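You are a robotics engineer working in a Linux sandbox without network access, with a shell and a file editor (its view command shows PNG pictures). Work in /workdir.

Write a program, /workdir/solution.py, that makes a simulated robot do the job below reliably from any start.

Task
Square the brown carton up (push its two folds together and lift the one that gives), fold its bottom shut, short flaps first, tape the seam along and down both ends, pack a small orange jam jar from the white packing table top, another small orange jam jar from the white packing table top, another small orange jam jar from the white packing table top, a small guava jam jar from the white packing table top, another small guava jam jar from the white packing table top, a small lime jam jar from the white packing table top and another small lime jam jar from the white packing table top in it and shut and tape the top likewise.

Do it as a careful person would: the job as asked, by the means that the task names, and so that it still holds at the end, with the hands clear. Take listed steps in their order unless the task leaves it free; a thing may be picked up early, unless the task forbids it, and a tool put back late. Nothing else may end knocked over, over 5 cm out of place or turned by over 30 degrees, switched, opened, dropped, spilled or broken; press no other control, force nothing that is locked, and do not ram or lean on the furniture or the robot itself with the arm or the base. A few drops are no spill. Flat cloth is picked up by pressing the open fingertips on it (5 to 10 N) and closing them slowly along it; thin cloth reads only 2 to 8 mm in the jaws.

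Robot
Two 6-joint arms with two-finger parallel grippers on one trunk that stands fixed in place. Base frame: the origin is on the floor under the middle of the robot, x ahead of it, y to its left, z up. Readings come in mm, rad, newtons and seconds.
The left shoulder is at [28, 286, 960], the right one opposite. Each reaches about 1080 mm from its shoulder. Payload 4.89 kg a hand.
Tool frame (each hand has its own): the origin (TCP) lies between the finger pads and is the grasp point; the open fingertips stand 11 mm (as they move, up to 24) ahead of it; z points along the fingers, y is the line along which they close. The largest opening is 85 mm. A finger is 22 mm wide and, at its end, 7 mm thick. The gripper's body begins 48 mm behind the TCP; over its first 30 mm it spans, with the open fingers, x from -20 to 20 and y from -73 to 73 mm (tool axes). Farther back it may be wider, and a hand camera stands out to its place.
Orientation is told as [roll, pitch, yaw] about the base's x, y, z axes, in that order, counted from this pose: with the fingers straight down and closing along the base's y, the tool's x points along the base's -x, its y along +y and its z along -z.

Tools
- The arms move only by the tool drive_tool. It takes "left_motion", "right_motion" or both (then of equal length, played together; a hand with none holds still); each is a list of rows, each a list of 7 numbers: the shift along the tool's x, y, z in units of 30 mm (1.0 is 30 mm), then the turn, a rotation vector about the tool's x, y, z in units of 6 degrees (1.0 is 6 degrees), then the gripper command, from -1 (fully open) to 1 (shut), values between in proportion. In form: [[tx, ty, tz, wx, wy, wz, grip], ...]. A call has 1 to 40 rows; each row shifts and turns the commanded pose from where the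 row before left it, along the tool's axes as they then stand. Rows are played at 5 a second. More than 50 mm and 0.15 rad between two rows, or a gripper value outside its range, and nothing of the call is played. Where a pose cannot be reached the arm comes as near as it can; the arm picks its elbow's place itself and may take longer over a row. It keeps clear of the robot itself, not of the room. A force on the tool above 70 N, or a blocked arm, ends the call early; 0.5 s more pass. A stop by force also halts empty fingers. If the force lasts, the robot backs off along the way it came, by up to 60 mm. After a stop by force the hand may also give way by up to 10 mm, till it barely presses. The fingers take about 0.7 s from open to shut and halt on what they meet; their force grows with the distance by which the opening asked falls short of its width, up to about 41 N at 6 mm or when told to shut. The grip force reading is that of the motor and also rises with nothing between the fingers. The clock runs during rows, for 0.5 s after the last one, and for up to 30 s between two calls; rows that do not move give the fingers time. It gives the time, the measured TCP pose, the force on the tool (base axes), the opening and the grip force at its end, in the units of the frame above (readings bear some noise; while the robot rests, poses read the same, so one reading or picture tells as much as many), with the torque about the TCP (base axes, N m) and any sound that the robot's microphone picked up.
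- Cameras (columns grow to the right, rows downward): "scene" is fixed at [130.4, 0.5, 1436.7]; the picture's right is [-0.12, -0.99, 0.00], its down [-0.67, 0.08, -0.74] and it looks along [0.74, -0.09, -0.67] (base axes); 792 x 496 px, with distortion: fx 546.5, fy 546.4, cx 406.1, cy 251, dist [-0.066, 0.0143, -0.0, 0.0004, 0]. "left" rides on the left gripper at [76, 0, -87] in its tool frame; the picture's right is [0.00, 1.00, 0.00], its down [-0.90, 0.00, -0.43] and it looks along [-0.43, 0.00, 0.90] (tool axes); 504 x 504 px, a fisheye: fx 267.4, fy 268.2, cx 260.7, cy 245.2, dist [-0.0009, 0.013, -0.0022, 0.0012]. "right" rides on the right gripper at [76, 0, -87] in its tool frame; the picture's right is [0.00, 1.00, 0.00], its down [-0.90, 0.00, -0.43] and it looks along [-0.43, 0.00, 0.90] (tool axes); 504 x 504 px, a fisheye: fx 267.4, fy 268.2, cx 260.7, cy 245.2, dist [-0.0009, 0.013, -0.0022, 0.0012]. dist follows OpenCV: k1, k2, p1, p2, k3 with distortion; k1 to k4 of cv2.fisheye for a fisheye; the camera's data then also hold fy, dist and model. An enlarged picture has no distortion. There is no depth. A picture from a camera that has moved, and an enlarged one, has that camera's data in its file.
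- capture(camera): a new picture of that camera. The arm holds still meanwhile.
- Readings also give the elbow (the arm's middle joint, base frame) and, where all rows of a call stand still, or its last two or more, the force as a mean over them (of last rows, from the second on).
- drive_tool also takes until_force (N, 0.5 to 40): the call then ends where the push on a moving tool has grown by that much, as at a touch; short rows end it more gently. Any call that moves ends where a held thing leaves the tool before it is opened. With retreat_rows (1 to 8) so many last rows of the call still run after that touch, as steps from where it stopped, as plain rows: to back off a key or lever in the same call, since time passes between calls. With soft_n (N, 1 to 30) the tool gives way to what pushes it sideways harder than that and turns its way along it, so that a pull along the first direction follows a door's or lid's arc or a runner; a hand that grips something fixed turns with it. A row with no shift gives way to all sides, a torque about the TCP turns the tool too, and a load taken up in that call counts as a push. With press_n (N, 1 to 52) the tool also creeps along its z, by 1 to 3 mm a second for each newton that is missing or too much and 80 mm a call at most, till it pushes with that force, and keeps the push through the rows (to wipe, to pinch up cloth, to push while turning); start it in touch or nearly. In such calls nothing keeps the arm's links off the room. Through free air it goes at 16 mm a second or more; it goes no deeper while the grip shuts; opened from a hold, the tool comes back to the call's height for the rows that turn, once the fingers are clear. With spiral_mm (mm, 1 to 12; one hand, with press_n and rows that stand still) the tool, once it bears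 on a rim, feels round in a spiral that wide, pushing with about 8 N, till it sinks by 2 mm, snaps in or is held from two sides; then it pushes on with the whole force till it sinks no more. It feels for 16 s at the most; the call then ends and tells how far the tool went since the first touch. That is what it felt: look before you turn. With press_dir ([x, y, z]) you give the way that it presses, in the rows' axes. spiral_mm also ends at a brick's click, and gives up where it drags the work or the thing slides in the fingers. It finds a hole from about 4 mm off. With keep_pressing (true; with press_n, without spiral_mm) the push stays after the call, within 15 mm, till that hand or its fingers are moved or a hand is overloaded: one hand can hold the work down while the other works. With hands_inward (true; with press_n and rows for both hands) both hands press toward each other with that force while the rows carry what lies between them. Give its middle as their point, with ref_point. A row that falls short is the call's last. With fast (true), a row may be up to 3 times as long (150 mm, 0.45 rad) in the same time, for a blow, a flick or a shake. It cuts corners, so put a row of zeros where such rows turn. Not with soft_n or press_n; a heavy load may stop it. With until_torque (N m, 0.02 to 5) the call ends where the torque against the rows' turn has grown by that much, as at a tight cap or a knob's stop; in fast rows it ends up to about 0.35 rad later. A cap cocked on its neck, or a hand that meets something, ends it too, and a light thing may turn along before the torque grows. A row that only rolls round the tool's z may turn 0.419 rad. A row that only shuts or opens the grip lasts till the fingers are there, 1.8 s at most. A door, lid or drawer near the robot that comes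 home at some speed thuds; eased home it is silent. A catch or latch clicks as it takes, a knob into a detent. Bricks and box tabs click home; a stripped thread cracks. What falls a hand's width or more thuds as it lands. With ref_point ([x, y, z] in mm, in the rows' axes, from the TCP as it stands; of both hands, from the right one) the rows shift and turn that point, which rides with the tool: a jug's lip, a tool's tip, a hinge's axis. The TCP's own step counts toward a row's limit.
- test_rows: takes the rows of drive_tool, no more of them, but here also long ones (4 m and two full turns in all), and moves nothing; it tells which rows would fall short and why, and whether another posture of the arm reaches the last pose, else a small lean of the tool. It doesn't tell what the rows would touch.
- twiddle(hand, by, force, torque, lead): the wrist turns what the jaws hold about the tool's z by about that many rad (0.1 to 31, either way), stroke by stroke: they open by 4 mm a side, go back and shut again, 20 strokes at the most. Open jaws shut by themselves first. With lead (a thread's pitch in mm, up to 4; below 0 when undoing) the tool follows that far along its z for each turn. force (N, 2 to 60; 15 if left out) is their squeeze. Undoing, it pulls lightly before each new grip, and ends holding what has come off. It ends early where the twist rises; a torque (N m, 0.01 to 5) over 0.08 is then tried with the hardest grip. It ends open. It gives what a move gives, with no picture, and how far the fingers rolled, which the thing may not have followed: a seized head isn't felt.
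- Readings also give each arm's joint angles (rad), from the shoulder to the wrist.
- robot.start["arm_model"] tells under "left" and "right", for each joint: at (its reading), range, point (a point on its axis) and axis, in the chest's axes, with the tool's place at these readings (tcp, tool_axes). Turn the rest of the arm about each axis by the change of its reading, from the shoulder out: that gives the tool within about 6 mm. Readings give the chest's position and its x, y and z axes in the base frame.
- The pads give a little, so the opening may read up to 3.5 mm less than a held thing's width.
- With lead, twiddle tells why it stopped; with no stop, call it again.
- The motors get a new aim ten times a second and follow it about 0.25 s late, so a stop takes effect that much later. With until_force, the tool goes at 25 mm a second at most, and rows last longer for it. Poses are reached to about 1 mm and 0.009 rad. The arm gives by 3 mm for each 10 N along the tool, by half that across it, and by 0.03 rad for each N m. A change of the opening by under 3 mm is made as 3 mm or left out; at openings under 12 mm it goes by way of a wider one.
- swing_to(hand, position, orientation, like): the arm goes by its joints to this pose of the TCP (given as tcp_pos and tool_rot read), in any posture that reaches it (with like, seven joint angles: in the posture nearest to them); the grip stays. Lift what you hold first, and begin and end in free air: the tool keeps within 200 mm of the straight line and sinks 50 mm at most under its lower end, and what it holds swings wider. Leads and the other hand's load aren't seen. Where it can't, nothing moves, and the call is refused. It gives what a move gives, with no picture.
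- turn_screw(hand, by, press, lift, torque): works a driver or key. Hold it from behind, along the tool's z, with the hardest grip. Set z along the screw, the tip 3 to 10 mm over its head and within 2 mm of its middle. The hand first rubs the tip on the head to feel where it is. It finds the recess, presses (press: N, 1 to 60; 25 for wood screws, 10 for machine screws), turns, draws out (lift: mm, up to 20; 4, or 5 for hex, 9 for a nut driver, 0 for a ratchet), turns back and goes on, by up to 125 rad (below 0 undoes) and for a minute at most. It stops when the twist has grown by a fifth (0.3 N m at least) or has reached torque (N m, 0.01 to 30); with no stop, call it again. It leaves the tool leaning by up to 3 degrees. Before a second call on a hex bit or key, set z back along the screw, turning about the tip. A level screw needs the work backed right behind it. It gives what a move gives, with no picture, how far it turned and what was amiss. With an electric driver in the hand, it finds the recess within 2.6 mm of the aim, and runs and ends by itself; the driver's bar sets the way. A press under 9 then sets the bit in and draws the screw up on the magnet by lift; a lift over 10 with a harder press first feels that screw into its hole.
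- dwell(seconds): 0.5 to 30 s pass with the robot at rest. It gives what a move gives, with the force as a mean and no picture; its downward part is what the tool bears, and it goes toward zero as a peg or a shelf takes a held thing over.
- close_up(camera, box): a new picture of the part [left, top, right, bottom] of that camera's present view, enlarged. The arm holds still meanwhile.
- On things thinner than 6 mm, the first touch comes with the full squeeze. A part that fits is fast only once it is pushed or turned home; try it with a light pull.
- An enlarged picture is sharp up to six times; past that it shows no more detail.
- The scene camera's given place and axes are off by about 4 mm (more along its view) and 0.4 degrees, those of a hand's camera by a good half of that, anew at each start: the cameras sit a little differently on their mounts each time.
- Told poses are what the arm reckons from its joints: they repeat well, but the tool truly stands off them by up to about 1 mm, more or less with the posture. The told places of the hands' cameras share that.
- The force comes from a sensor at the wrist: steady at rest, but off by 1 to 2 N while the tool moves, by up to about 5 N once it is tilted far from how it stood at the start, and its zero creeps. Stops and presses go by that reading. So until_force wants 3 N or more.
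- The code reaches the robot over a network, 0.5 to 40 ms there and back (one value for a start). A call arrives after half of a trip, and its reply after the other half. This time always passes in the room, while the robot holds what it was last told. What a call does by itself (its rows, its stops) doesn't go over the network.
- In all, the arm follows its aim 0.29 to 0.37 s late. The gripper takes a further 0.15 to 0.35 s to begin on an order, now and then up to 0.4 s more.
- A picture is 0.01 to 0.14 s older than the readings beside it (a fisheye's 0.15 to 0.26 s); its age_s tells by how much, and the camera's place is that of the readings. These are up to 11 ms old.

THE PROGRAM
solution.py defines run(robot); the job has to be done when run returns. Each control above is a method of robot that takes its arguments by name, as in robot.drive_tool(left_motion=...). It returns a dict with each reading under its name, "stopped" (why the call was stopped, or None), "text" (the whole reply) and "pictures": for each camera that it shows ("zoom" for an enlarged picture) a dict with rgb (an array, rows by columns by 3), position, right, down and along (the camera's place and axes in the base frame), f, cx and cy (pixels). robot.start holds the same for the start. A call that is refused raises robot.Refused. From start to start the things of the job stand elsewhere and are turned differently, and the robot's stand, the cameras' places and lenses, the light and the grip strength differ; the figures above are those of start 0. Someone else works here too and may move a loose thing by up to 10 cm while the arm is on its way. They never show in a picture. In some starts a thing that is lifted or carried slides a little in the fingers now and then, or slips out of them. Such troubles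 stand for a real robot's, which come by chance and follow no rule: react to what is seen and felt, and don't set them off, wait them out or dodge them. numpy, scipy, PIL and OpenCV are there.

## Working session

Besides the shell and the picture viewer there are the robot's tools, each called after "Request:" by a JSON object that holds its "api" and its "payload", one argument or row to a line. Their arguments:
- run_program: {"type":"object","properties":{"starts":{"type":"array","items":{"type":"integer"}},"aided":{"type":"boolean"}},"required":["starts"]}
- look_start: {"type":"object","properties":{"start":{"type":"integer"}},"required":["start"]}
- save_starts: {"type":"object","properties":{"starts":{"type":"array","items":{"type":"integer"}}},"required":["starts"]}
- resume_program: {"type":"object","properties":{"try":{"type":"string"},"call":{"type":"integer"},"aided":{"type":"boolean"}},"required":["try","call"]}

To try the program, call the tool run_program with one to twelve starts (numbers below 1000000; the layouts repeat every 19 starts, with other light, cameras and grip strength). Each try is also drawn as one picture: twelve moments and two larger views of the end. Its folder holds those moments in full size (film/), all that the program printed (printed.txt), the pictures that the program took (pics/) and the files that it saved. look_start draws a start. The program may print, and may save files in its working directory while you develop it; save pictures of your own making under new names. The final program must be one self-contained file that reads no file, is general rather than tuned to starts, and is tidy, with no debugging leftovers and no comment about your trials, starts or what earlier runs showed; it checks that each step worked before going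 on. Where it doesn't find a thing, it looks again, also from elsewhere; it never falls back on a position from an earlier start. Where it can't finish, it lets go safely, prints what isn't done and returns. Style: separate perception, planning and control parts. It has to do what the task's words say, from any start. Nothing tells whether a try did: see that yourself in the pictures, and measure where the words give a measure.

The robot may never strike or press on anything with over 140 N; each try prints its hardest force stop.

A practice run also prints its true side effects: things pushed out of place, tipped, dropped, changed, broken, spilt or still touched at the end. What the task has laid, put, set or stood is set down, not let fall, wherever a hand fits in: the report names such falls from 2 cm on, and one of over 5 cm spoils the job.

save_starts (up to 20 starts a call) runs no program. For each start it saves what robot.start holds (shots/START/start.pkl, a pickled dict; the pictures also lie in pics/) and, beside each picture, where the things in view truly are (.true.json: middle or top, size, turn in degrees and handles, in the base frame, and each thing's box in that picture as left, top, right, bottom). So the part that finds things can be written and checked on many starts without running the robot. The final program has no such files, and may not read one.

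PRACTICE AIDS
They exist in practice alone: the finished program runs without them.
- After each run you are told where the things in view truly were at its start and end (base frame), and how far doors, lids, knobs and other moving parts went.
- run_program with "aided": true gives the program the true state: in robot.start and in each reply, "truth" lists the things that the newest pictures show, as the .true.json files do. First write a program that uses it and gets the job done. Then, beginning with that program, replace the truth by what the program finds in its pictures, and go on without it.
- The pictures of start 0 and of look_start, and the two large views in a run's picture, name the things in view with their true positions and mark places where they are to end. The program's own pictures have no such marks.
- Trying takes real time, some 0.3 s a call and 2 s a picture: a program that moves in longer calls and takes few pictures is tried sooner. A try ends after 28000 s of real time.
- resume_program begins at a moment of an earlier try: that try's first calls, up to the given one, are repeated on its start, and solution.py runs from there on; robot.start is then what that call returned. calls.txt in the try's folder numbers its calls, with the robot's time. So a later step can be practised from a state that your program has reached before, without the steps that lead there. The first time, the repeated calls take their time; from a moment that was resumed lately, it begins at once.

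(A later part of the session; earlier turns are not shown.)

```bash
cd /workdir && cat src/p3_things.py src/p4_plans.py
```

```text
# ----------------------------------------------------------------------------
# The shapes of the things
# ----------------------------------------------------------------------------

LONG, WIDE, CARD = 210.0, 140.0, 3.5
FLAP_END = 114.0                      # from the middle of the walls to the edge of a straight flap
HINGE = 39.0                          # from the middle of the walls to a short flap's hinge
LID = HINGE + 5.75                    # from the middle of the walls to the outside of the shut long flaps
FLAPS = {'near': (0, 106.75, 0, 72.0), 'far': (180, 106.75, 0, 72.0),       # heading, distance, height, length
         'right': (90, 71.75, 4, 71.0), 'left': (-90, 71.75, 4, 71.0)}
JAR_RADIUS, JAR_HEIGHT = 21.5, 52.0
JAR_LYING = pose((-JAR_HEIGHT / 2, 0, JAR_RADIUS), ry(90))
JAR_ORDER = ['orange'] * 3 + ['guava'] * 2 + ['lime'] * 2
JAR_SLOTS = [(76, 0, 90), (-76, 0, 90), (44, 40, 0), (-44, 40, 0), (0, 0, 0),     # x, y, the jaws' closing line
             (44, -40, 0), (-44, -40, 0)]
TABLE_SIZE, TABLE_BOARD = (760.0, 600.0), 22.0
LEAFLET_SLOPE = unit((0, 136, 264))

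GUN_GRIPS = [pose((-45, -17.8, 33), ry(-tilt) @ DOWN @ rz(180)) for tilt in (35, 20)]       # the firmer one first
GUN_ROLLER, ROLLER_RADIUS = vec(141.5, -50.4, 29), 12.0
GUN_PARTS = [((-140, -18, 29), (-30, -18, 29), 18), ((36, 11, 29), (36, 11, 29), 55), ((90, -30, 29), (135, -45, 29), 26)]


def hinge(top, flap):
    """A flap's hinge frame (x inward, z up); top lies between the upper short hinges, x along the seam."""
    angle, distance, height, _ = FLAPS[flap]
    return top @ pose((0, 0, height), rz(angle)) @ shift(-distance)


def outline(low, high):
    """Points along the twelve edges of a box."""
    grid = np.array(list(itertools.product(*[np.linspace(a, b, int((b - a) / 22) + 2) for a, b in zip(low, high)])))
    return grid[(np.isclose(grid, low) | np.isclose(grid, high)).sum(1) >= 2]


OUTSIDE = vec(LONG / 2 + CARD, WIDE / 2 + CARD)
FLAT_OUTLINE = outline((-LONG / 2, -FLAP_END, 0), (LONG / 2 + WIDE, FLAP_END, 12))
TUBE_OUTLINE = outline((-OUTSIDE[0] - 6, -FLAP_END, -OUTSIDE[1]), (OUTSIDE[0] + 6, FLAP_END, OUTSIDE[1]))
BOX_OUTLINE = outline((*-OUTSIDE, -FLAP_END), (*OUTSIDE, LID))


def unknown_solids():
    """All that may stand on or beside a table, before anything has been found."""
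    return [Solid(np.eye(4), (200, -2000, -700), (2000, 2000, 275))]


def table_solids():
    return [Solid(np.eye(4), (-20, -10, -80), (TABLE_SIZE[0] + 20, TABLE_SIZE[1], 0))]


def surroundings():
    """Space past the table's back and its far corner, where furniture may stand."""
    return [Solid(np.eye(4), (TABLE_SIZE[0] + 15, 110, -700), (2000, 2000, 170)),
            Solid(np.eye(4), (TABLE_SIZE[0] + 55, 150, -700), (2000, 2000, 255)),
            Solid(np.eye(4), (-1000, TABLE_SIZE[1] - 20, -700), (2000, 2000, 275))]


def leaflet_solids(foot):
    """The standing leaflet; foot lies in the middle of its front edge."""
    return [Solid(foot, (-216, -5, 0), (216, 200, 268), [(np.cross((1, 0, 0), LEAFLET_SLOPE), vec(0, -5, 0))])]


def gun_solids(gun):
    return [Solid(gun, (-155, -30, 0), (-15, -5, 48)), Solid(gun, (-16, -42, 0), (90, 64, 58)),
            Solid(gun, (90, -64, 0), (155, -10, 58))]


def jar_solids(places):
    corners = [rz(angle)[0] for angle in range(45, 360, 90)]
    return [Solid(shift(*p[:2]), (-JAR_RADIUS, -JAR_RADIUS, 0), (JAR_RADIUS, JAR_RADIUS, JAR_HEIGHT),
                  [(n, JAR_RADIUS * n) for n in corners]) for p in places]


def carried(frame, parts):
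    """Capsules given in a thing's frame, as seen from the tool that holds it at frame."""
    return [(apply(inv(frame), a), apply(inv(frame), b), r) for a, b, r in parts]


SHUT, STRAIGHT = (90.0,) * 4, (0.0,) * 4
SPRUNG = (87.0, 87.0, 50.0, 50.0)     # about how folded flaps come to rest without tape


@dataclasses.dataclass(frozen=True, eq=False)
class Carton:
    """The carton as it is on the table.

    It lies on a long wall, with place under that wall, while pitch is None; else place lies under its middle and
    it is tipped by pitch. The angles of the flaps at its two ends are in the order of FLAPS."""

    place: np.ndarray
    pitch: float = 0.0
    corner: float = 90.0
    upper: tuple = STRAIGHT
    lower: tuple = STRAIGHT

    def but(self, **changes):
        return dataclasses.replace(self, **changes)

    @property
    def middle(self):
        """The frame of its middle: x along the long walls, z toward the upper end."""
        if self.pitch is None:
            return self.place @ pose((WIDE / 2 * cos(self.corner), 0, CARD + WIDE / 2 * sin(self.corner)), rx(90))
        height = OUTSIDE[0] if self.pitch else LID if self.lower == SHUT else FLAP_END
        return self.place @ pose((0, 0, height), ry(self.pitch))

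    @property
    def lying(self):
        """The frame of its middle, with y toward the lower end."""
        return self.middle @ turn(rx(-90))

    @property
    def top(self):
        return self.middle @ shift(z=HINGE)

    def panels(self):
        """The four walls and eight flaps, as frames and half sizes."""
        across, middle = WIDE / 2 * vec(cos(self.corner), sin(self.corner), 0), self.middle
        sides = [((-LONG / 2, 0, 0), self.corner - 90), ((LONG / 2, 0, 0), self.corner + 90), (-across, 90), (across, -90)]
        boxes = []
        for (at, angle), width, (_, _, height, length), upper, lower in zip(
                sides, (WIDE, WIDE, LONG, LONG), FLAPS.values(), self.upper, self.lower):
            wall = middle @ pose(at, rz(angle)) @ shift(-CARD / 2)
            boxes.append((wall, (CARD / 2, width / 2, HINGE + height)))
            for end, fold in ((1, upper), (-1, lower)):
                flap = wall @ pose((0, 0, end * (HINGE + height)), ry(end * fold)) @ shift(z=end * length / 2)
                boxes.append((flap, (CARD / 2, width / 2 - CARD * (width == WIDE), length / 2)))
        return boxes

    def solids(self):
        """Obstacles for the arms: the walls as one block, and each flap."""
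        panels = self.panels()
        low, high = ((-LONG / 2, -FLAP_END, 0), (LONG / 2 + WIDE, FLAP_END, 14))
        if self.corner < 10:
            return [Solid(self.place, low, high)]
        slant = WIDE / 2 * abs(cos(self.corner))
        half = vec(OUTSIDE[0] + slant, WIDE / 2 * sin(self.corner) + CARD, LID) + 2
        return [Solid(self.middle, -half, half)] + [Solid(frame, -vec(*size) - 4, vec(*size) + 4)
                                                    for i, (frame, size) in enumerate(panels) if i % 3]


# ----------------------------------------------------------------------------
# Planning: the motions of each step, each in several variants
# ----------------------------------------------------------------------------

def raised(poses, height):
    return {h: shift(z=height) @ M for h, M in poses.items()}


def together(waypoints):
    return {h: [w[h] for w in waypoints] for h in waypoints[0]}


def slide_plans(flat, goal):
    """Both hands press on the flat carton and slide it; flat lies under its lower long wall."""
    for y, right, spins in itertools.product((0, -30, 35, 75), (170, 120), ((0, 0), (0, 180), (180, 180))):
        def at(frame, z):
            return {h: frame @ pose((x, y, z + top + tip_length(60)), DOWN @ rz(spin))
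                    for h, x, top, spin in zip(HANDS, (-55, right), (9, 12), spins)}

        plan = Plan(dict.fromkeys(HANDS, 60), ('table', 'carton')).add('start', at(flat, 90))
        plan.add('lower', at(flat, 8)).add('press', at(flat, -3), speed=25, rest=1)
        plan.add('slide', at(goal, -3), speed=60, spin=15)
        yield plan.add('leave', at(goal, 70))


OVERBEND, STANDING_CORNER = 141.0, 89.0
FOLD_FINGERS = np.array([(x, y, 45) for x in (-LONG / 2 - 27, LONG / 2 + WIDE + 27) for y in (-32, -16, 0, 16, 32)])


def square_shift(corner):
    """How far the carton is slid to the right while it opens, so that the left hand has room."""
    return np.interp(corner, [25, 80], [0, 115])


def fold_tips(flat, corner, slope, push, spins):
    """Fingertip edges on both folds, with the carton's corner at this angle and its lower wall at this slope."""
    along, normal = vec(cos(corner - slope), 0, sin(corner - slope)), vec(-sin(corner - slope), 0, cos(corner - slope))
    foot = vec(LONG / 2 + square_shift(corner), 0, CARD + np.interp(slope, [0, 10], [0, 3]))
    lean = np.interp(corner, [35, 95], [0, 30])
    left = foot + LONG * vec(-cos(slope), 0, sin(slope)) + CARD * normal + lean / 3 * along
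    left[2] = max(left[2] - np.interp(corner, [35, 60], [5.5, 0]), 1.5 + 2 * FINGER * sin(lean))
    right = foot + WIDE * along - CARD * normal
    right[2] = max(1.5, right[2] - np.interp(corner, [15, 60], [6, 16]))
    right[0] += 16 * np.tan(np.radians(max(corner - slope - 90, 0))) - push
    return {'left': flat @ pose(left, ry(-lean)) @ pose((-FINGER, 0, tip_length(30)), DOWN @ rz(spins[0])),
            'right': flat @ pose(right) @ pose((FINGER, 0, tip_length(30)), DOWN @ rz(spins[1]))}


def square_plan(place, corner, spins, slack=0.0):
    """Push the folds together, lift the right one, and bend on past square so that the carton stays open."""
    def at(corner, slope=0):
        push = np.interp(corner, [2, 8, 16, 30, 50], [slack + 25, slack + 22, slack + 8, slack, 0])
        return fold_tips(flat, corner, slope, push, spins)

    def moved(poses, left, right):
        return {h: pose(flat[:3, :3] @ d) @ poses[h] for h, d in zip(HANDS, (left, right))}

    first = 2 if corner < 12 else corner
    flat = place @ shift(-square_shift(first))
    on = fold_tips(flat, first, 0, 0, spins)
    beside = moved(on, (-5, 0, 0), (5, 0, 0))
    slopes = np.linspace(0, OVERBEND - 95, 8)
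    plan = Plan(dict.fromkeys(HANDS, 30), ('table', 'carton'), spins=spins, on=on['right'], end=flat @ shift(square_shift(90)))
    plan.add('start', raised(beside, 80)).add('lower', raised(beside, 60)).add('lower', raised(beside, 3), guard=8)
    plan.add('beside', beside, speed=25).add('beside', {'left': on['left']}, speed=25)
    if first == 2:
        plan.add('touch', {'right': fold_tips(flat, 2, 0, 18, spins)['right']}, speed=12, until_force=6)
        plan.add('push', {'right': at(2)['right']}, speed=25)
        plan.add('push', together([at(c) for c in (5, 8, 12, 16)]), speed=60, rest=2)
    plan.add('open', together([at(c) for c in range(20, 96, 5) if c > first]), speed=60, rest=1)
    plan.add('bend', together([at(95 + s, s) for s in slopes[1:]]), speed=60, rest=8)
    plan.add('bend', together([at(95 + s, s) for s in slopes[-2::-1]]), speed=60)
    clear = moved(at(95), (-20, 0, 10), (40, 0, 0))
    plan.add('leave', clear, speed=40)
    return plan.add('leave', moved(clear, (-25, 0, 60), (0, 0, 50)))


def square_plans(place, corner=2):
    return (square_plan(place, corner, (0, s)) for s in (0, 180))


def stand_way(lying, place):
    """The poses that the carton's middle passes as it is stood on its top flaps."""
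    way = [blend(lying, place @ pose((0, 0, FLAP_END), rx(-90)), s) for s in np.linspace(0, 1, 10)]
    for M in way:
        M[2, 3] = np.abs(M[2, :3]) @ (OUTSIDE[0], FLAP_END, OUTSIDE[1]) + 10
    return way


def stand_plans(lying, place, corner=85.0):
    """The left hand pinches the left bottom flap and stands the carton on its top flaps."""
    way = stand_way(lying, place)
    way = [M @ pose((-FLAPS['near'][1], 0, 0), ry(90 - c)) for M, c in zip(way, np.linspace(corner, STANDING_CORNER, len(way)))]
    for pitch, side in itertools.product((55, 40, 28), (-1, 1)):
        grip = aim_tool((0, -92, -15), (0, sin(pitch), -cos(pitch)), (0, -side, 0))
        first, last = shift(z=lying[2, 3] - way[0][2, 3]) @ way[0] @ grip, shift(z=-10) @ way[-1] @ grip
        plan = Plan({'left': 50}, ('carton',)).add('start', {'left': first @ shift(z=-120)})
        plan.add('reach', {'left': first @ shift(z=-60)}).add('reach', {'left': first}, guard=8)
        plan.add('turn', {'left': [M @ grip for M in way]}, speed=100, spin=35)
        plan.add('set', {'left': last}, speed=20, until_force=6)
        yield plan.add('leave', {'left': last @ shift(z=-80)})


def flap_tip(frame, angle, radius, lean, clear=0.0, side=0.0, gap=0.0, spin=0, pad=False):
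    """Tool pose that holds a flap at this angle from outside; frame is its hinge and the hand leans outward.

    The push comes from the edge of the fingertips or, with pad, from the pad of the outer finger."""
    half = 3.5 if pad else FINGER
    along, normal = vec(sin(angle), 0, cos(angle)), vec(-cos(angle), 0, sin(angle))
    across, finger = vec(cos(lean), 0, sin(lean)), vec(-sin(lean), 0, cos(lean))
    if angle + lean >= 0:
        tip = radius * along + (CARD / 2 + clear + half * abs(normal @ across)) * normal
    else:
        tip = 72 * along - (72 - radius) * finger - (CARD / 2 + clear + half) * across
    tip = tip + (0, side, 0) + (gap / 2 + half) * pad * across
    return frame @ pose(tip, ry(-lean)) @ pose((0, 0, tip_length(gap)), DOWN @ rz(spin))


def sweep(opened, last):
    """The angles that a flap passes from where it stands."""
    first = -opened - 12 if opened else 0
    return np.linspace(first, last, int((last - first) / 10) + 2)


def short_flap_plans(top, opened):
    """Both hands fold the short flaps; the right one, wide open, then holds them both down."""
    for right_lean, (turned, left_lean), (mine, other, side, spin) in itertools.product(
            (25, 5), ((0, 15), (180, 15), (0, 0), (180, 0)), (('near', 'far', -20, -90), ('far', 'near', 20, 90))):
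        def right(angle, lean=None, clear=0):
            lean = np.interp(angle, [10, 60], [right_lean, 25]) if lean is None else lean
            radius = np.interp(angle, [50, 90], [55, 60.5])
            return flap_tip(hinge(top, mine), angle, radius, lean, clear, side, 85, spin, pad=True)

        def left(angle, clear=0):
            radius, lean = np.interp(angle, [40, 90], [53, 47]), np.interp(angle, [0, 90], [left_lean, 40])
            return flap_tip(hinge(top, other), angle, radius, lean, clear, spin=turned)

        angles = sweep(opened, 100)
        clear = 8 if opened else 22
        outside = {'left': left(angles[0], clear), 'right': right(angles[0], clear=clear)}
        plan = Plan({'left': 0, 'right': 85}, ('carton', 'hand'))
        plan.add('start', {h: M @ shift(z=-65) for h, M in outside.items()}).add('lower', outside, guard=8)
        plan.add('fold', {'left': [left(a) for a in angles], 'right': [right(a) for a in angles]}, speed=50, rest=1)
        plan.add('bridge', {'right': [right(97, a) for a in (15, 7, 0)] + [shift(z=-8) @ right(97, 0)]}, speed=50, rest=1)
        plan.add('leave', {'left': [left(70), left(70) @ shift(z=-70)]}, speed=120)
        yield plan.add('release', {'right': shift(z=90) @ right(97, 0)}, speed=120)


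def long_flap_plan(hand, top, opened, radii, leans, **tool):
    angles = sweep(opened, 90)

    def at(angle, clear=0):
        radius = np.interp(angle, [-20, 0, 30, 90], [55 if opened else radii[0], *radii])
        return flap_tip(hinge(top, hand), angle, radius, np.interp(angle, [0, 90], leans), clear, **tool)

    outside = at(angles[0], 8 if opened else 22)
    plan = Plan({hand: tool.get('gap', 0)}, ('carton', 'hand')).add('start', {hand: outside @ shift(z=-65)})
    plan.add('lower', {hand: outside}, guard=8)
    return plan.add('fold', {hand: [at(a) for a in angles]}, speed=40, rest=1), at(90)


def left_flap_plans(top, opened):
    """The left hand folds the left long flap, from its middle, and stays on it until it is relieved."""
    for leans in ((20, 45), (12, 41), (5, 37)):
        plan, shut = long_flap_plan('left', top, opened, (67, 59, 42), leans)
        plan.add('press', {'left': shift(z=-8) @ shut}, speed=30, rest=1)
        yield plan.add('leave', {'left': [shift(z=10) @ shut, shift(z=20) @ shut @ shift(z=-70)]}, speed=100)


def two_tips(top, first, second, lean):
    """Tool pose with the fingertips' lower corners at two points, leaning to the right of their line."""
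    first, second = vec(*first), vec(*second)
    along = unit(second - first)
    aside = unit(np.cross(along, UP))
    up = np.cross(aside, along)
    z, x = -(cos(lean) * up + sin(lean) * aside), cos(lean) * aside - sin(lean) * up
    gap = np.linalg.norm(second - first) - 7
    return top @ aim_tool((first + second) / 2 - FINGER * x - tip_length(gap) * z, z, x)


def right_flap_plans(top, opened):
    """The right hand folds the right long flap and holds both long flaps, with a fingertip on each.

    Once the tape has joined them, it goes aside to the right flap's edge, out of the gun's way."""
    surface = LID - HINGE
    for leans, aside in (((15, 45), 50), ((5, 25), 40), ((-8, 10), 33)):
        def across(first, second, y=14, away=0, x=42, lean=45):
            return {'right': two_tips(top, (x, y - away, surface + first), (x + 50, -14 - away, surface + second), lean)}

        def edge(z, away=0):
            return {'right': two_tips(top, (-28, -56 - away, surface + z), (28, -56 - away, surface + z), aside)}

        plan, shut = long_flap_plan('right', top, opened, (67, 62, 57), leans, side=-50, gap=50)
        plan.add('hold', together([across(7, 0, -12, x=25, lean=min(45, aside)), across(7, 0), across(-5, -5)]),
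                 speed=40, spin=20, rest=2)
        plan.add('aside', across(6, 6), speed=40).add('aside', together([across(10, 10, away=65), edge(12, 8)]), speed=100)
        plan.add('aside', together([edge(4), edge(-5)]), speed=30, rest=1)
        yield plan.add('leave', {'right': [edge(12)['right'], edge(20)['right'] @ shift(z=-70)]}, speed=80)


def seam_point(s):
    """The roller's middle and the carton's normal, s mm along the seam from the near wall's upper edge."""
    edge, rim = vec(-LONG / 2 - CARD, -CARD / 2), vec(-LONG / 2, LID - HINGE)
    marks = np.cumsum([ROLLER_RADIUS * np.radians(25), np.linalg.norm(rim - edge), ROLLER_RADIUS * np.radians(65)])
    angle = np.interp(s, [0, *marks], [0, 25, 25, 90])
    normal = vec(-cos(angle), sin(angle))
    point = edge + (rim - edge) * np.interp(s, marks[:2], [0, 1]) + (max(s - marks[2], 0), min(s, 0))
    return point + ROLLER_RADIUS * normal, normal


SEAM_TOP = 27.1                       # where the flat part of the seam begins


def roller_give(tilt, normal):
    """How far the roller yields for each newton that pushes it along normal; most of it is a turn of the wrist."""
    soft, normal = vec(cos(tilt + 10), sin(tilt + 10)), vec(*normal)
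    return 0.3 * normal + 1.6 * soft * (soft @ normal)


def gun_pose(top, grip, centre, tilt, normal=(0, 0), push=0.0):
    """Tool pose that pushes the roller at centre (x, z) against normal; the gun's nose leads by tilt."""
    x, z = vec(*centre) - push * roller_give(tilt, normal)
    R = ry(-tilt) @ np.c_[[0, 0, -1], [-1, 0, 0], [0, 1, 0]]
    return top @ pose(vec(x, 0, z) - R @ GUN_ROLLER, R) @ grip


ROLLER_PUSHES = {'on': (0, (-1, 0), 5.0), 'top': (-33, (0, 1), 7.0), 'round': (-48, (1, 0), 5.5)}   # tilt, normal, newtons
CUT_TILTS = (-44, -40, -36, -32)


def tape_plan(top, grip):
    """The left hand rolls the tape up the near wall, along the seam and down the far wall, and cuts it."""
    first, flat, last = (push for _, _, push in ROLLER_PUSHES.values())

    def along(s, push=None):
        centre, normal = seam_point(s)
        push = np.interp(s, [10, 28], [first, flat]) if push is None else push
        return gun_pose(top, grip, centre, np.interp(s, [-25, 10, 40, 150, 240], [0, -25, -35, -35, -42]), normal, push)

    def wall(z, push=last, tilt=-48):
        return gun_pose(top, grip, (LONG / 2 + CARD + ROLLER_RADIUS, z), tilt, (1, 0), push)

    plan = Plan({'left': 22}, ('carton', 'hand'), {'left': carried(grip, GUN_PARTS)})
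    plan.add('start', {'left': pose(top[:3, :3] @ (15, 45, 75)) @ along(-33, -6)})
    plan.add('back', {'left': pose(top[:3, :3] @ (-8, 0, 55)) @ along(-33, -6)}, speed=100, rest=2)
    plan.add('near', {'left': along(-33, -6)}, rest=2).add('on', {'left': along(-33)}, speed=20, rest=2)
    plan.add('up', {'left': [along(s) for s in (-26, -20, -14, -8, *np.arange(-4, 29, 2.5))]}, speed=35, spin=15)
    plan.add('top', {'left': along(34)}, speed=20, spin=15, rest=2).add('join', {'left': along(48)}, speed=20, rest=1)
    plan.add('along', {'left': [along(s) for s in np.linspace(60, SEAM_TOP + LONG, 8)]}, speed=40, spin=15, rest=1)
    plan.add('over', {'left': [gun_pose(top, grip, c, -42) for c in ((123, 24), (132, 12))] + [wall(-8, -5, -44)]}, speed=40, rest=2)
    plan.add('round', {'left': wall(-8)}, speed=20, rest=2).add('down', {'left': wall(-52)}, speed=22, rest=1)
    for tilt in CUT_TILTS:
        plan.add(f'cut {tilt}', {'left': wall(-52, tilt=tilt)}, speed=40, spin=15, rest=1)
    away = pose(top[:3, :3] @ (22, 0, 0)) @ wall(-52, tilt=-38)
    return plan.add('leave', {'left': away}, speed=30).add('leave', {'left': shift(z=90) @ away}, speed=100)


def drooped(grip, angle):
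    """The grip on the gun after its nose has sunk in the jaws."""
    return pose(grip[:3, 3], ry(-angle) @ grip[:3, :3])


def tape_plans(top, grip):
    """The strip as it is laid with this grip, and as it is if the gun sinks in the jaws."""
    return [tape_plan(top, drooped(grip, angle)) for angle in (0, 7)]


def gun_plan(gun, grip):
    """Straight down onto the gun's handle, and up with it; the same way puts it back."""
    at = gun @ grip
    plan = Plan({'left': 55}, ('gun',), grip=grip).add('start', {'left': at @ shift(z=-90)})
    plan.add('reach', {'left': at @ shift(z=-50)}).add('reach', {'left': at}, until_force=8)
    return plan.add('lift', {'left': shift(z=110) @ at}, speed=100)


class Carry:
    """One lift of the carton whose bottom is shut; start and goal lie on the table under its middle.

    It is tipped from one pitch to another: 0 is bottom up, a quarter turn either way is on end, a half turn is upright."""

    def __init__(self, start, goal, pitches):
        self.start, self.goal, self.pitches = start, goal, pitches

    def middle(self, s, clear=0.0):
        """The frame of the carton's middle, not tipped, and its pitch, at this share of the way."""
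        pitch = np.interp(s, [0, 1], self.pitches)
        return blend(self.start, self.goal, s) @ shift(z=clear - (BOX_OUTLINE @ ry(pitch)[2]).min()), pitch

    def swept(self):
        middles = [self.middle(s, 12) for s in np.linspace(0.1, 1, 7)]
        return np.vstack([apply(M @ turn(ry(pitch)), BOX_OUTLINE) for M, pitch in middles])

    def plans(self, hand):
        """One hand's part: the carton is held by its long walls, between the fingertips of both hands."""
        normal = vec(0, 1 if hand == 'left' else -1, 0)
        first, last, way = self.middle(0), self.middle(1), [self.middle(s, 12) for s in np.linspace(0, 1, 10)]
        for (lean, spin), offset in itertools.product(((50, 0), (35, 180), (65, 0), (50, 180), (65, 180), (80, 0)),
                                                      (0, -15, 15, -30, 30, -45, 45)):
            z, x = -(sin(lean) * normal + cos(lean) * UP), sin(lean) * UP - cos(lean) * normal
            tool = aim_tool(OUTSIDE[1] * normal - FINGER * x - tip_length(50) * z, z, x) @ turn(rz(spin))

            def at(middle, push, clear=0):
                frame, pitch = middle
                return {hand: frame @ pose(clear * UP - push * normal, ry(offset + pitch - np.mean(self.pitches))) @ tool}

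            plan = Plan({hand: 50}, ('carton',)).add('start', at(first, -45, 50))
            plan.add('reach', at(first, -14), speed=120).add('squeeze', at(first, 2), speed=20, rest=2)
            plan.add('carry', together([at(middle, 2) for middle in way]), speed=80, spin=25)
            plan.add('set', at(last, 2), speed=20, rest=1).add('leave', at(last, -20), speed=40)
            yield plan.add('leave', at(last, -45, 50))


SPREAD, SPREAD_REST = 100.0, 52.0     # how far the top flaps are bent outward, and about where they then stay
SPREAD_PAIRS = (('near', 'far'), ('left', 'right'))


def spread_plans(top, pair):
    """Both hands bend two facing flaps outward, so that the hand has room inside the carton."""
    for flaps, leans, spins in itertools.product((pair, pair[::-1]), ((20, 20), (5, 25), (25, 5)),
                                                 itertools.product((0, 180), repeat=2)):
        def at(angle, clear=0):
            tips = {}
            for h, flap, lean, spin in zip(HANDS, flaps, leans, spins):
                along, normal = vec(-sin(angle), 0, cos(angle)), vec(cos(angle), 0, sin(angle))
                corner = 42 * along + (CARD / 2 + clear) * normal
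                tips[h] = hinge(top, flap) @ pose(corner, ry(-lean)) @ pose((FINGER, 0, tip_length(0)), DOWN @ rz(spin))
            return tips

        plan = Plan(dict.fromkeys(HANDS, 0), ('carton',)).add('start', raised(at(0, 22), 55)).add('lower', at(0, 22), guard=8)
        plan.add('bend', together([at(a) for a in np.linspace(0, SPREAD, 10)]), speed=50, rest=8)
        yield plan.add('leave', together([at(70), at(45), raised(at(35), 55)]), speed=80)


JAR_GRIP = JAR_HEIGHT + 4             # height of the grasp point over a jar's foot
JAR_UPRIGHT = pose((0, 0, JAR_GRIP), DOWN)
JAR_LEANS = (0, 15, -15, 30, -30, 45, -45)
RIGHTING, RELAYING = (45, 55, 35), (90, 70, 110, 130)     # leans on a lying jar: it can then be stood up, or only laid elsewhere


def pick_plan(foot, grip, backward=False):
    """The right hand takes the jar whose foot has this frame, and lifts it straight up or backward, from under a flap."""
    at = foot @ grip
    plan = Plan({'right': 64}, ('table',), {'right': jar_parts(grip)} if backward else {}, grip=grip, backward=backward)
    plan.add('start', {'right': at @ shift(z=-70)})
    plan.add('reach', {'right': at @ shift(z=-32)}, speed=100).add('reach', {'right': at}, until_force=10)
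    way = [shift(z=12) @ at, shift(z=25) @ at @ shift(z=-85)] if backward else [shift(z=75) @ at]
    return plan.add('lift', {'right': way}, speed=100)


def pick_plans(place, leans, first=0, backward=False):
    """Take a standing jar by its lid and shoulder; the hand leans about its closing line, which is turned from first."""
    for lean, angle in itertools.product(leans, sorted(range(-180, 180, 15), key=abs)):
        depth = np.interp(abs(lean), [0, 40], [0, 16])
        yield pick_plan(shift(*place), pose((0, 0, JAR_GRIP - depth), rz(first + angle) @ ry(lean) @ DOWN), backward)


def lying_pick_plans(foot, leans):
    """Take a lying jar by its sides; the hand leans so far from the jar's axis, beyond its lid."""
    for lean, spin in itertools.product(leans, (0, 180)):
        yield pick_plan(foot, pose((-6, 0, 28), ry(-lean) @ DOWN @ rz(spin)))


def jar_parts(grip):
    return carried(grip, [((0, 0, 21), (0, 0, 31), 24)])


def put_plans(feet, grip, height, touch):
    """Lower the held jar from this height until its foot has one of these frames."""
    for foot in feet:
        at = foot @ grip
        plan = Plan({'right': 49}, touch, {'right': jar_parts(grip)}, at=at, foot=foot).add('start', {'right': shift(z=height) @ at})
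        plan.add('lower', {'right': shift(z=min(height, 90)) @ at}, speed=100)
        plan.add('set', {'right': shift(z=-8) @ at}, until_force=4)
        yield plan.add('leave', {'right': [at @ shift(z=-30), shift(z=height - 30) @ at @ shift(z=-30)]}, speed=100)


def pack_plans(top, slot, grip=JAR_UPRIGHT):
    """Lower an upright jar into its place in the open carton."""
    x, y, angle = slot
    floor = -2 * HINGE + CARD / 2 - CARD * (abs(x) < LONG / 2 - 70)
    inward = -np.sign(y if angle == 0 else x) or 1
    first = -90 * inward if angle == 0 else 90 + 90 * inward
    return put_plans([top @ pose((x, y, floor), rz(a)) for a in (first, first + 180)], grip, 165, ('carton', 'table'))


def look_plans(hand, target, source, now, distance):
    """Poses from which the hand's camera sees target, about from the direction of source; the nearest to now first."""
    toward = np.degrees(np.arctan2(source[1] - target[1], source[0] - target[0])) + (-15 if hand == 'left' else 15)
    found = []
    for rise, aside, roll, farther in itertools.product((60, 72, 50, 85), (0, 25, -25, 50, -50), range(0, 360, 45), (0, 70)):
        back = rz(toward + aside) @ vec(cos(rise), 0, sin(rise))
        tool = aim_tool(target + (distance + farther) * back, -back, UP) @ pose(R=rz(roll)) @ shift(*-CAMERA_AT)
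        turned = np.degrees(np.linalg.norm(rotvec(now[:3, :3].T @ tool[:3, :3])))
        found.append((abs(rise - 60) + abs(aside) / 2 + farther / 4 + turned / 5, tool))
    return [Plan({hand: 85}).add('start', {hand: tool}) for _, tool in sorted(found, key=lambda f: f[0])]


def feel_plans(hand, spots):
    """Touch the table lightly with the fingertips, at one of these spots."""
    for spot, spin in itertools.product(spots, range(0, 360, 45)):
        tip = pose(spot + tip_length(30) * UP, rz(spin) @ DOWN)
        plan = Plan({hand: 30}, ('table',)).add('start', {hand: shift(z=90) @ tip})
        plan.add('lower', {hand: shift(z=25) @ tip}, speed=100)
        plan.add('touch', {hand: shift(z=-25) @ tip}, speed=15, until_force=4)
        yield plan.add('leave', {hand: shift(z=90) @ tip}, speed=100)
```

```bash
cd /workdir && cat src/p4b_layout.py src/p5c_scene.py
```

```text
# ----------------------------------------------------------------------------
# Planning: where on the table each stage takes place
# ----------------------------------------------------------------------------

def roomiest(choices, stages, enough=12.0):
    """The first choice that leaves every stage enough margin, else about the one whose tightest stage has the most.

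    The stages that have ruled out most choices for their time are tried first."""
    choice, most = None, -30.0
    spent, ruled = np.arange(len(stages)) * 1e-6, np.ones(len(stages))
    for candidate in choices:
        least = np.inf
        for i in np.argsort(spent / ruled):
            spent[i] -= time.process_time()
            least = min(least, stages[i](candidate))
            spent[i] += time.process_time()
            if least < min(most + 1.5, enough):
                ruled[i] += 1
                break
        else:
            choice, most = candidate, least
            if most >= enough:
                break
    return choice, most


def apart(a, b):
    """How unlike two places on the table are, in mm; a degree counts as two."""
    return np.linalg.norm(a[:2, 3] - b[:2, 3]) + 2 * abs(wrap(heading(a) - heading(b)))


class Layout:
    """Places are frames on the table under the carton's middle, with x along the seam and away from the robot."""

    def __init__(self, room):
        self.room = room

    def places(self, angle, jars=()):
        """Places along the table's front: first those before the robot, off these jars, with the seam at this angle to its gaze."""
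        found = []
        for turned, u, back in itertools.product(range(-50, 31, 10), range(220, 521, 30), (0, 20, 45, 70, 95, 120)):
            direction = heading(self.room.chest) + angle + turned
            v = np.abs(rz(direction)[1, :2]) @ OUTSIDE - 6 + back
            aside = apply(inv(self.room.chest), (u, v, 0))[1]
            crowding = max([270 - np.linalg.norm(jar - (u, v, 0)) for jar in jars] + [0])
            found.append((abs(turned) * 3 + abs(aside) / 2 + abs(back - 20) + 2 * crowding, pose((u, v, 0), rz(direction))))
        return [place for _, place in sorted(found, key=lambda f: f[0])]

    def place_for(self, stages, enough, jars=()):
        """The first place that leaves these stages enough margin, else the best one, made better in small steps."""
        def borne(place):
            return apply(place, BOX_OUTLINE)[:, 1].min() + 20

        stages = [borne, *stages]
        place, margin = roomiest(self.places(60, jars), stages, enough)
        for size in (12, 8, 5):
            if place is not None and margin < enough:
                steps = sorted(itertools.product((0, -size, size), repeat=3), key=np.linalg.norm)
                place, margin = roomiest([shift(u, v) @ place @ turn(rz(a / 3)) for u, v, a in steps], stages, enough)
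        return place, margin

    def stage(self, plans, *gone):
        plans, room = list(plans), self.room.without('carton', *gone)
        return lambda place: room.best(plans, place)[1]

    def closing(self, carton, opened, gun, *gone):
        """The stages of folding and taping the upper end of this carton, which stands at the origin."""
        room = self.room.without('carton', *gone)
        short, left, right = (list(plans(carton.top, opened)) for plans in (short_flap_plans, left_flap_plans, right_flap_plans))
        tapings = [(gun_plan(gun, grip), tape_plans(carton.top, grip)) for grip in GUN_GRIPS]
        bare, hold, joins = room.without(*room.solids), right[0].until('hold'), [tapes[0].until('join') for _, tapes in tapings]

        def alone(place):
            return max(min(room.without('gun').margin(tape, place) for tape in tapes) for _, tapes in tapings)

        def past_holder(place):
            held = room.resting(hold, place)
            return max(bare.margin(join, place, held) for join in joins)

        def in_turns(place):
            press, first = room.best(left, place, room.resting(room.best(short, place)[0].until('bridge'), place))
            holder, second = room.best(right, place, room.resting(press.until('press'), place))
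            beside = room.including(carton=carton.but(place=place, upper=SHUT).solids())
            return min(first, second, max(self.taping(beside, holder, *taping, place) for taping in tapings))

        return [lambda place: self.room.clearance(apply(place, BOX_OUTLINE + (0, 0, FLAP_END))) - 5, alone, past_holder,
                *[self.stage(plans, *gone) for plans in (right, left, short)], in_turns]

    @staticmethod
    def taping(room, holder, pick, tapes, place=np.eye(4)):
        """The margin of the left hand, from taking the gun to the cut, while the right one holds the flaps."""
        on, aside = (room.resting(holder.until(name), place) for name in ('hold', 'aside'))
        bare = room.without(*room.solids)
        between = [bare.margin(part, place, resting) for tape in tapes for part, resting in ((tape.until('join'), on), (tape, aside))]
        return min(*between, room.margin(pick, others=on) + 3,
                   *[room.without('gun').margin(tape, place) for tape in tapes])

    def gun_grip(self, top, gun, holder):
        """The firmest grip on the gun that leaves room to tape."""
        return max(GUN_GRIPS, key=lambda grip: min(6, self.taping(self.room, holder, gun_plan(gun, grip), tape_plans(top, grip))))

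    def holding(self, pitch):
        return [self.stage(Carry(np.eye(4), np.eye(4), (pitch, pitch)).plans(h)) for h in HANDS]

    def picking(self, carton, jar):
        """The stage of taking the jar at this place while the open carton stands near."""
        room = self.room.without('carton', 'jars')
        plans = [plan for plan in pick_plans(jar, JAR_LEANS) if room.margin(plan) > 7]
        bare = room.without(*room.solids)
        return lambda place: bare.including(carton=carton.but(place=place).solids()).best(plans)[1] if plans else Room.AMPLE

    def bottom_place(self, lying, corner, gun):
        """Where to fold and tape the bottom of the squared carton; the right hand reaches even if it stands askew."""
        carton = Carton(np.eye(4))
        right = self.stage(right_flap_plans(carton.top, 0))
        stages = [*self.closing(carton, 0, gun), lambda place: right(place @ turn(rz(8))) + 8, *self.holding(0),
                  lambda place: self.standing(lying, place, corner)[1]]
        return self.place_for(stages, 10.0)

    def top_place(self, gun, jars):
        """Where to pack the carton and to fold and tape its top."""
        carton = Carton(np.eye(4), upper=(-SPREAD_REST,) * 4, lower=SHUT)
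        spreads = [self.stage(spread_plans(carton.top, pair)) for pair in SPREAD_PAIRS]
        packs = [self.stage(pack_plans(carton.top, slot), 'jars') for slot in JAR_SLOTS]
        picks = [self.picking(carton, jar) for jar in jars]
        stages = [*self.closing(carton, SPREAD_REST, gun, 'jars'), *spreads, *self.holding(180), *packs, *picks]
        return self.place_for(stages, 7.0, jars)

    def standing(self, lying, place, corner):
        """The best way to stand the carton at place, either way round, and its margin."""
        choices = [(plan, goal) for goal in (place, place @ turn(rz(180))) for plan in stand_plans(lying, goal, corner)]

        @functools.cache
        def swept(i):
            return self.room.clearance(np.vstack([apply(M, TUBE_OUTLINE) for M in stand_way(lying, choices[i][1])[1:]]))

        half = len(choices) // 2
        best, margin = roomiest(range(len(choices)), [lambda i: swept(i // half * half), lambda i: self.room.margin(choices[i][0]),
                                                      lambda i: self.room.parking(choices[i][0])[1]], Room.AMPLE)
        return choices[best or 0][0], margin

    def squaring_place(self, flat):
        """Where to square the flat carton; it stays if there is room."""
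        def borne(goal):
            return apply(goal, [(-LONG / 2, -50, 0), (LONG / 2 + WIDE, -50, 0)])[:, 1].min() + 10

        def free(goal):
            return min((self.room.clearance(apply(blend(flat, goal, s), FLAT_OUTLINE)) + 8) / s - 8 for s in (0.2, 0.4, 0.7, 1))

        def slid(goal):
            return Room.AMPLE if goal is flat else self.room.best(slide_plans(flat, goal))[1]

        def pinched(goal):
            return max(min(self.room.parking(plan, goal)[1], self.room.without('carton').margin(plan, goal)) for plan in pinches)

        def midway(v, angle):
            row = grid(range(250, 411, 4), v, 0)
            fingers, edges = (self.room.clearance(row[:, None] + part @ rz(angle).T) for part in (FOLD_FINGERS, FLAT_OUTLINE))
            room = np.minimum(fingers, edges + 5).clip(max=18) - np.abs(row[:, 0] - flat[0, 3]) / 200
            return pose(row[room.argmax()], rz(angle))

        squared = Carton(shift(square_shift(90)), None, 85)
        pinches = [plan.until('reach') for plan in stand_plans(squared.lying, np.eye(4))]
        goals = sorted((midway(v, a) for v in range(70, 251, 10) for a in range(-48, 31, 6)), key=lambda goal: apart(flat, goal))
        return roomiest([flat, *goals], [borne, free, self.stage(square_plans(np.eye(4))), slid, pinched], 4.0)

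    def carrying(self, carry):
        """The plan of both hands for one lift, and its margin."""
        plan = Plan.beside(*[self.room.best(carry.plans(h))[0] for h in HANDS])
        return plan, min(self.room.clearance(carry.swept()), self.room.margin(plan))

    def turning(self, start, pitch, goal):
        """The next lift on the way from start, at this pitch, to upright at goal; it passes a place with room to tip."""
        def lifts(between, way):
            stops = [(start, 0), (between, 0), (between, way), (between, 2 * way), (goal, 2 * way)]
            return [Carry(a, b, (p, q)) for (a, p), (b, q) in zip(stops, stops[1:])]

        def margin(carry):
            swept = self.room.clearance(carry.swept())
            return swept if swept < -20 else self.carrying(carry)[1]

        if abs(pitch) == 180:
            return Carry(start, goal, (pitch, pitch))
        if pitch:
            near = [start] + sorted(self.places(25), key=lambda place: apart(start, place))[:40]
            choices = [Carry(start, place, (pitch, 2 * pitch)) for place in [goal] + near]
            return roomiest(choices, [margin], min(2.0, margin(Carry(goal, goal, (180, 180))) - 3))[0]
        choices = (lifts(*c) for c in itertools.product([start] + self.places(25), (-90, 90)))
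        enough = min(5.0, margin(Carry(start, start, (0, 0))), margin(Carry(goal, goal, (180, 180)))) - 2
        steps, least = roomiest(choices, [lambda steps, i=i: margin(steps[i]) for i in (2, 1, 0, 3)], enough)
        if steps is None:
            return None
        direct = Carry(start, steps[1].goal, steps[1].pitches)
        return direct if margin(direct) > min(least, enough) - 1 or steps[0].goal is start else steps[0]

    def jar_spot(self, grip, near):
        """Plans to put the held jar on a free spot: standing if the grip allows it, else lying with its lid to the hand.

        It can be taken from straight above there, or so that it can be stood up."""
        stands = grip[2, 2] < -0.5

        def feet(spot):
            return [pose(spot, rz(angle)) @ (np.eye(4) if stands else JAR_LYING) for angle in range(0, 360, 30)]

        def putting(spot):
            chosen = [foot for foot in feet(spot) if stands or self.room.best(lying_pick_plans(foot, RIGHTING))[1] > 3]
            return put_plans(chosen, grip, 75, ('table',))

        solids = list(itertools.chain(*self.room.without('table').solids.values()))
        spots = sorted(grid(range(420, 721, 30), range(50, 291, 30), 0), key=lambda p: np.linalg.norm(p - near))
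        spot, _ = roomiest(spots, [lambda p: min(solid.distance(p + 26 * UP) for solid in solids) - 55,
                                   lambda p: self.room.best(pick_plans(p, (0,)))[1], lambda p: self.room.best(putting(p))[1]], 7.0)
        if spot is None:
            raise Trouble('there is no free spot for a jar')
        return putting(spot)

    def easiest_pick(self, places, others, first):
        """Of the jars at these places, the one that the hand takes with the least lean, and its plan."""
        best = None, None, -np.inf
        ways = [(lean, False) for lean in JAR_LEANS] + [(lean, True) for lean in (30, -30, 45, -45, 60, -60)]
        for (lean, backward), place in itertools.product(ways, places):
            room = self.room.including(jars=jar_solids([other for other in others if other is not place]))
            plan, margin = room.best(pick_plans(place, [lean], first, backward))
            if margin > best[2] + 1:
                best = place, plan, margin
            if best[2] > 3:
                break
        return best


# ----------------------------------------------------------------------------
# Perception: what is known of the things on the table
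# ----------------------------------------------------------------------------

def distinct(jars):
    """These jars, less each that stands where an earlier one does."""
    kept = []
    for jar in jars:
        if all(np.linalg.norm(jar[1] - place) > 1.8 * LID_RADIUS for _, place in kept):
            kept.append(jar)
    return kept


class Scene:
    """Takes pictures, keeps the things' places, and with them the room's obstacles."""

    def __init__(self, hands, room):
        self.hands, self.room = hands, room
        self.whites = {camera: white_tint(picture) for camera, picture in hands.robot.start['pictures'].items()}
        self.mounts = dict.fromkeys(self.whites, np.eye(4))
        self.leaflet = self.gun = self.carton = None
        self.jars = []

    def view(self, camera):
        """A camera's new picture, with the robot left out."""
        picture = self.hands.call('capture', camera=camera)['pictures'][camera]
        view = View(camera, picture, self.hands.frame, self.whites[camera]).changed(mount=self.mounts[camera])
        view = view.without(boxes=[(self.room.chest @ BEAM_AT, BEAM_HALF + 3)])
        for h, arm in self.room.arms.items():
            ends, radii = arm.capsules(arm.joints([self.hands.pose(h)])[0], self.hands.gap(h))
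            parts = [8, 11, 12] if h == camera else slice(None)
            view = view.without(zip(ends[0, parts], radii[parts] + (4 if h == camera else 8)))
        return view

    def reframe(self, frame, views=()):
        """Make frame, given in the present work frame, the work frame."""
        self.hands.frame = self.hands.frame @ frame
        self.room.place_robot(self.hands.chest())
        for view in views:
            view.pose = inv(frame) @ view.pose

    def start_afresh(self):
        """Know nothing: the work frame is the base's, at about the height of a table."""
        self.reframe(inv(self.hands.frame))
        self.reframe(shift(z=self.hands.chest()[2, 3] - 220))
        self.mounts = dict.fromkeys(self.whites, np.eye(4))
        self.room.solids = {'unknown': unknown_solids()}

    def update(self, **things):
        self.__dict__.update(things)
        self.room.solids = {'table': table_solids(), 'around': surroundings(), 'leaflet': leaflet_solids(self.leaflet),
                            'carton': self.carton.solids(), 'gun': [] if self.gun is None else gun_solids(self.gun),
                            'jars': jar_solids([place for _, place in self.jars])}

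    def find_table(self, views):
        """Make the table's frame the work frame; tells whether it was found."""
        frame, sure = find_table(views)
        if sure >= SURE:
            self.reframe(frame, views)
        return sure >= SURE

    def survey(self, views, loose):
        """Find everything afresh, with the table's height known to about loose; returns what is still in doubt."""
        frame, table = fit_table(views, loose)
        self.reframe(frame, views)
        leaflet, drawn = find_leaflet(views)
        close = [view for view in views if view.fisheye]
        carton, flat = find_carton(close, [Carton(pose((300, 180, 0)), None, 2)], (1.5, 1, 1, 1, 1), (170, 130, 45))
        gun, red = find_gun(close, pose((150, 200, 0), rz(90)), (150, 150, 90))
        self.update(leaflet=leaflet, carton=carton, gun=gun, jars=[])
        self.see_jars(close[-4:])
        doubts = [name for name, sure in dict(table=table, leaflet=drawn, carton=flat, gun=red).items() if sure < SURE]
        return doubts + ['jars'] * (len(self.jars) < len(JAR_ORDER))

    def calibrate(self, views, doubts):
        """Find how the cameras sit on their mounts, from the things that were found in these views beyond doubt."""
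        shapes = dict(gun=gun_shape(self.gun), carton=carton_shape(self.carton, (1.5, 1, 1, 1, 1)))
        shapes = [table_shape(0, 0.01)] + [shape for name, shape in shapes.items() if name not in doubts]
        self.mounts = fit_mounts(views, shapes + [lid_shape(place) for _, place in self.jars])
        return [view.changed(mount=self.mounts[view.camera]) for view in views]

    def see_carton(self, views, guesses, loose, least):
        """Find the carton, which should be about like one of the guesses; tells whether it was found at least so surely."""
        carton, sure = find_carton(views, guesses, loose)
        if sure >= least:
            self.update(carton=carton)
        return sure >= least

    def see_gun(self, views, guess, reach=(130, 130, 60)):
        gun, sure = find_gun(views, guess, reach)
        if sure >= SURE:
            self.update(gun=gun)
        return sure >= SURE

    def carton_stayed(self, views):
        carton, sure = fit_carton(views, self.carton, (1, 2, 2, 2, 2))
        return sure >= SURE and apart(carton.place, self.carton.place) < 10

    def bare(self, view, level):
        """The view less what the leaflet and the carton hide of the plane at this level, and less the gun."""
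        slope = pose(R=rx(np.degrees(np.arctan2(LEAFLET_SLOPE[2], LEAFLET_SLOPE[1]))))
        view = view.without(boxes=[(self.leaflet @ slope @ shift(y=150), (210, 150, 1)),
                                   *[(frame, vec(*half) + 3) for frame, half in self.carton.panels()]], level=level)
        return view if self.gun is None else view.without(boxes=[(self.gun @ shift(0, 0, 29), (158, 66, 30))])

    def see_loose_jar(self, view, near, reach):
        """The frame of the foot of a jar near there that is not one of the known ones, or None."""
        view = self.bare(view, 0).without([((place + 5 * UP, place + 45 * UP), 27) for _, place in self.jars])
        foot, sure = find_loose_jar(view, near, reach)
        return foot if sure >= 0.6 else None

    @staticmethod
    def shows_jar(view, foot):
        """Whether a jar stands about there."""
        return bool(find_jars(view, foot[:2] - 16, foot[:2] + 16, foot[2]))

    def forget(self, place):
        self.update(jars=[jar for jar in self.jars if np.linalg.norm(jar[1] - place) > LID_RADIUS])

    def see_jars(self, views):
        """Note the jars that show on the table, and forget those that plainly have gone; returns the former."""
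        views = [self.bare(view, JAR_HEIGHT) for view in views]
        found = [(view, *jar) for view in views for jar in find_jars(view, (30, 15), (TABLE_SIZE[0] - 10, 450))]
        hidden = []
        for kind, place in self.jars:
            rim = circle(place + JAR_HEIGHT * UP, LID_RADIUS, 12)[:, 0]
            plain = [view for view in views if view.close_to(place) and (view.kind(view.project(rim)) != HIDDEN).all()]
            found += [(view, kind, there) for view in plain for there, sure in [fit_lid(view, place)]
                      if sure > 0.7 and lid_kind(view, there) in (kind, None) and np.linalg.norm(there - place) < 6]
            hidden += [(kind, place)] * (not plain)
        found = [jar[1:] for jar in sorted(found, key=lambda jar: np.linalg.norm(jar[0].place - jar[2]))
                 if min(solid.distance(jar[2] + 10 * UP) for solid in self.room.solids['carton']) > 5]
        self.update(jars=distinct(found + hidden))
        return distinct(found)
```

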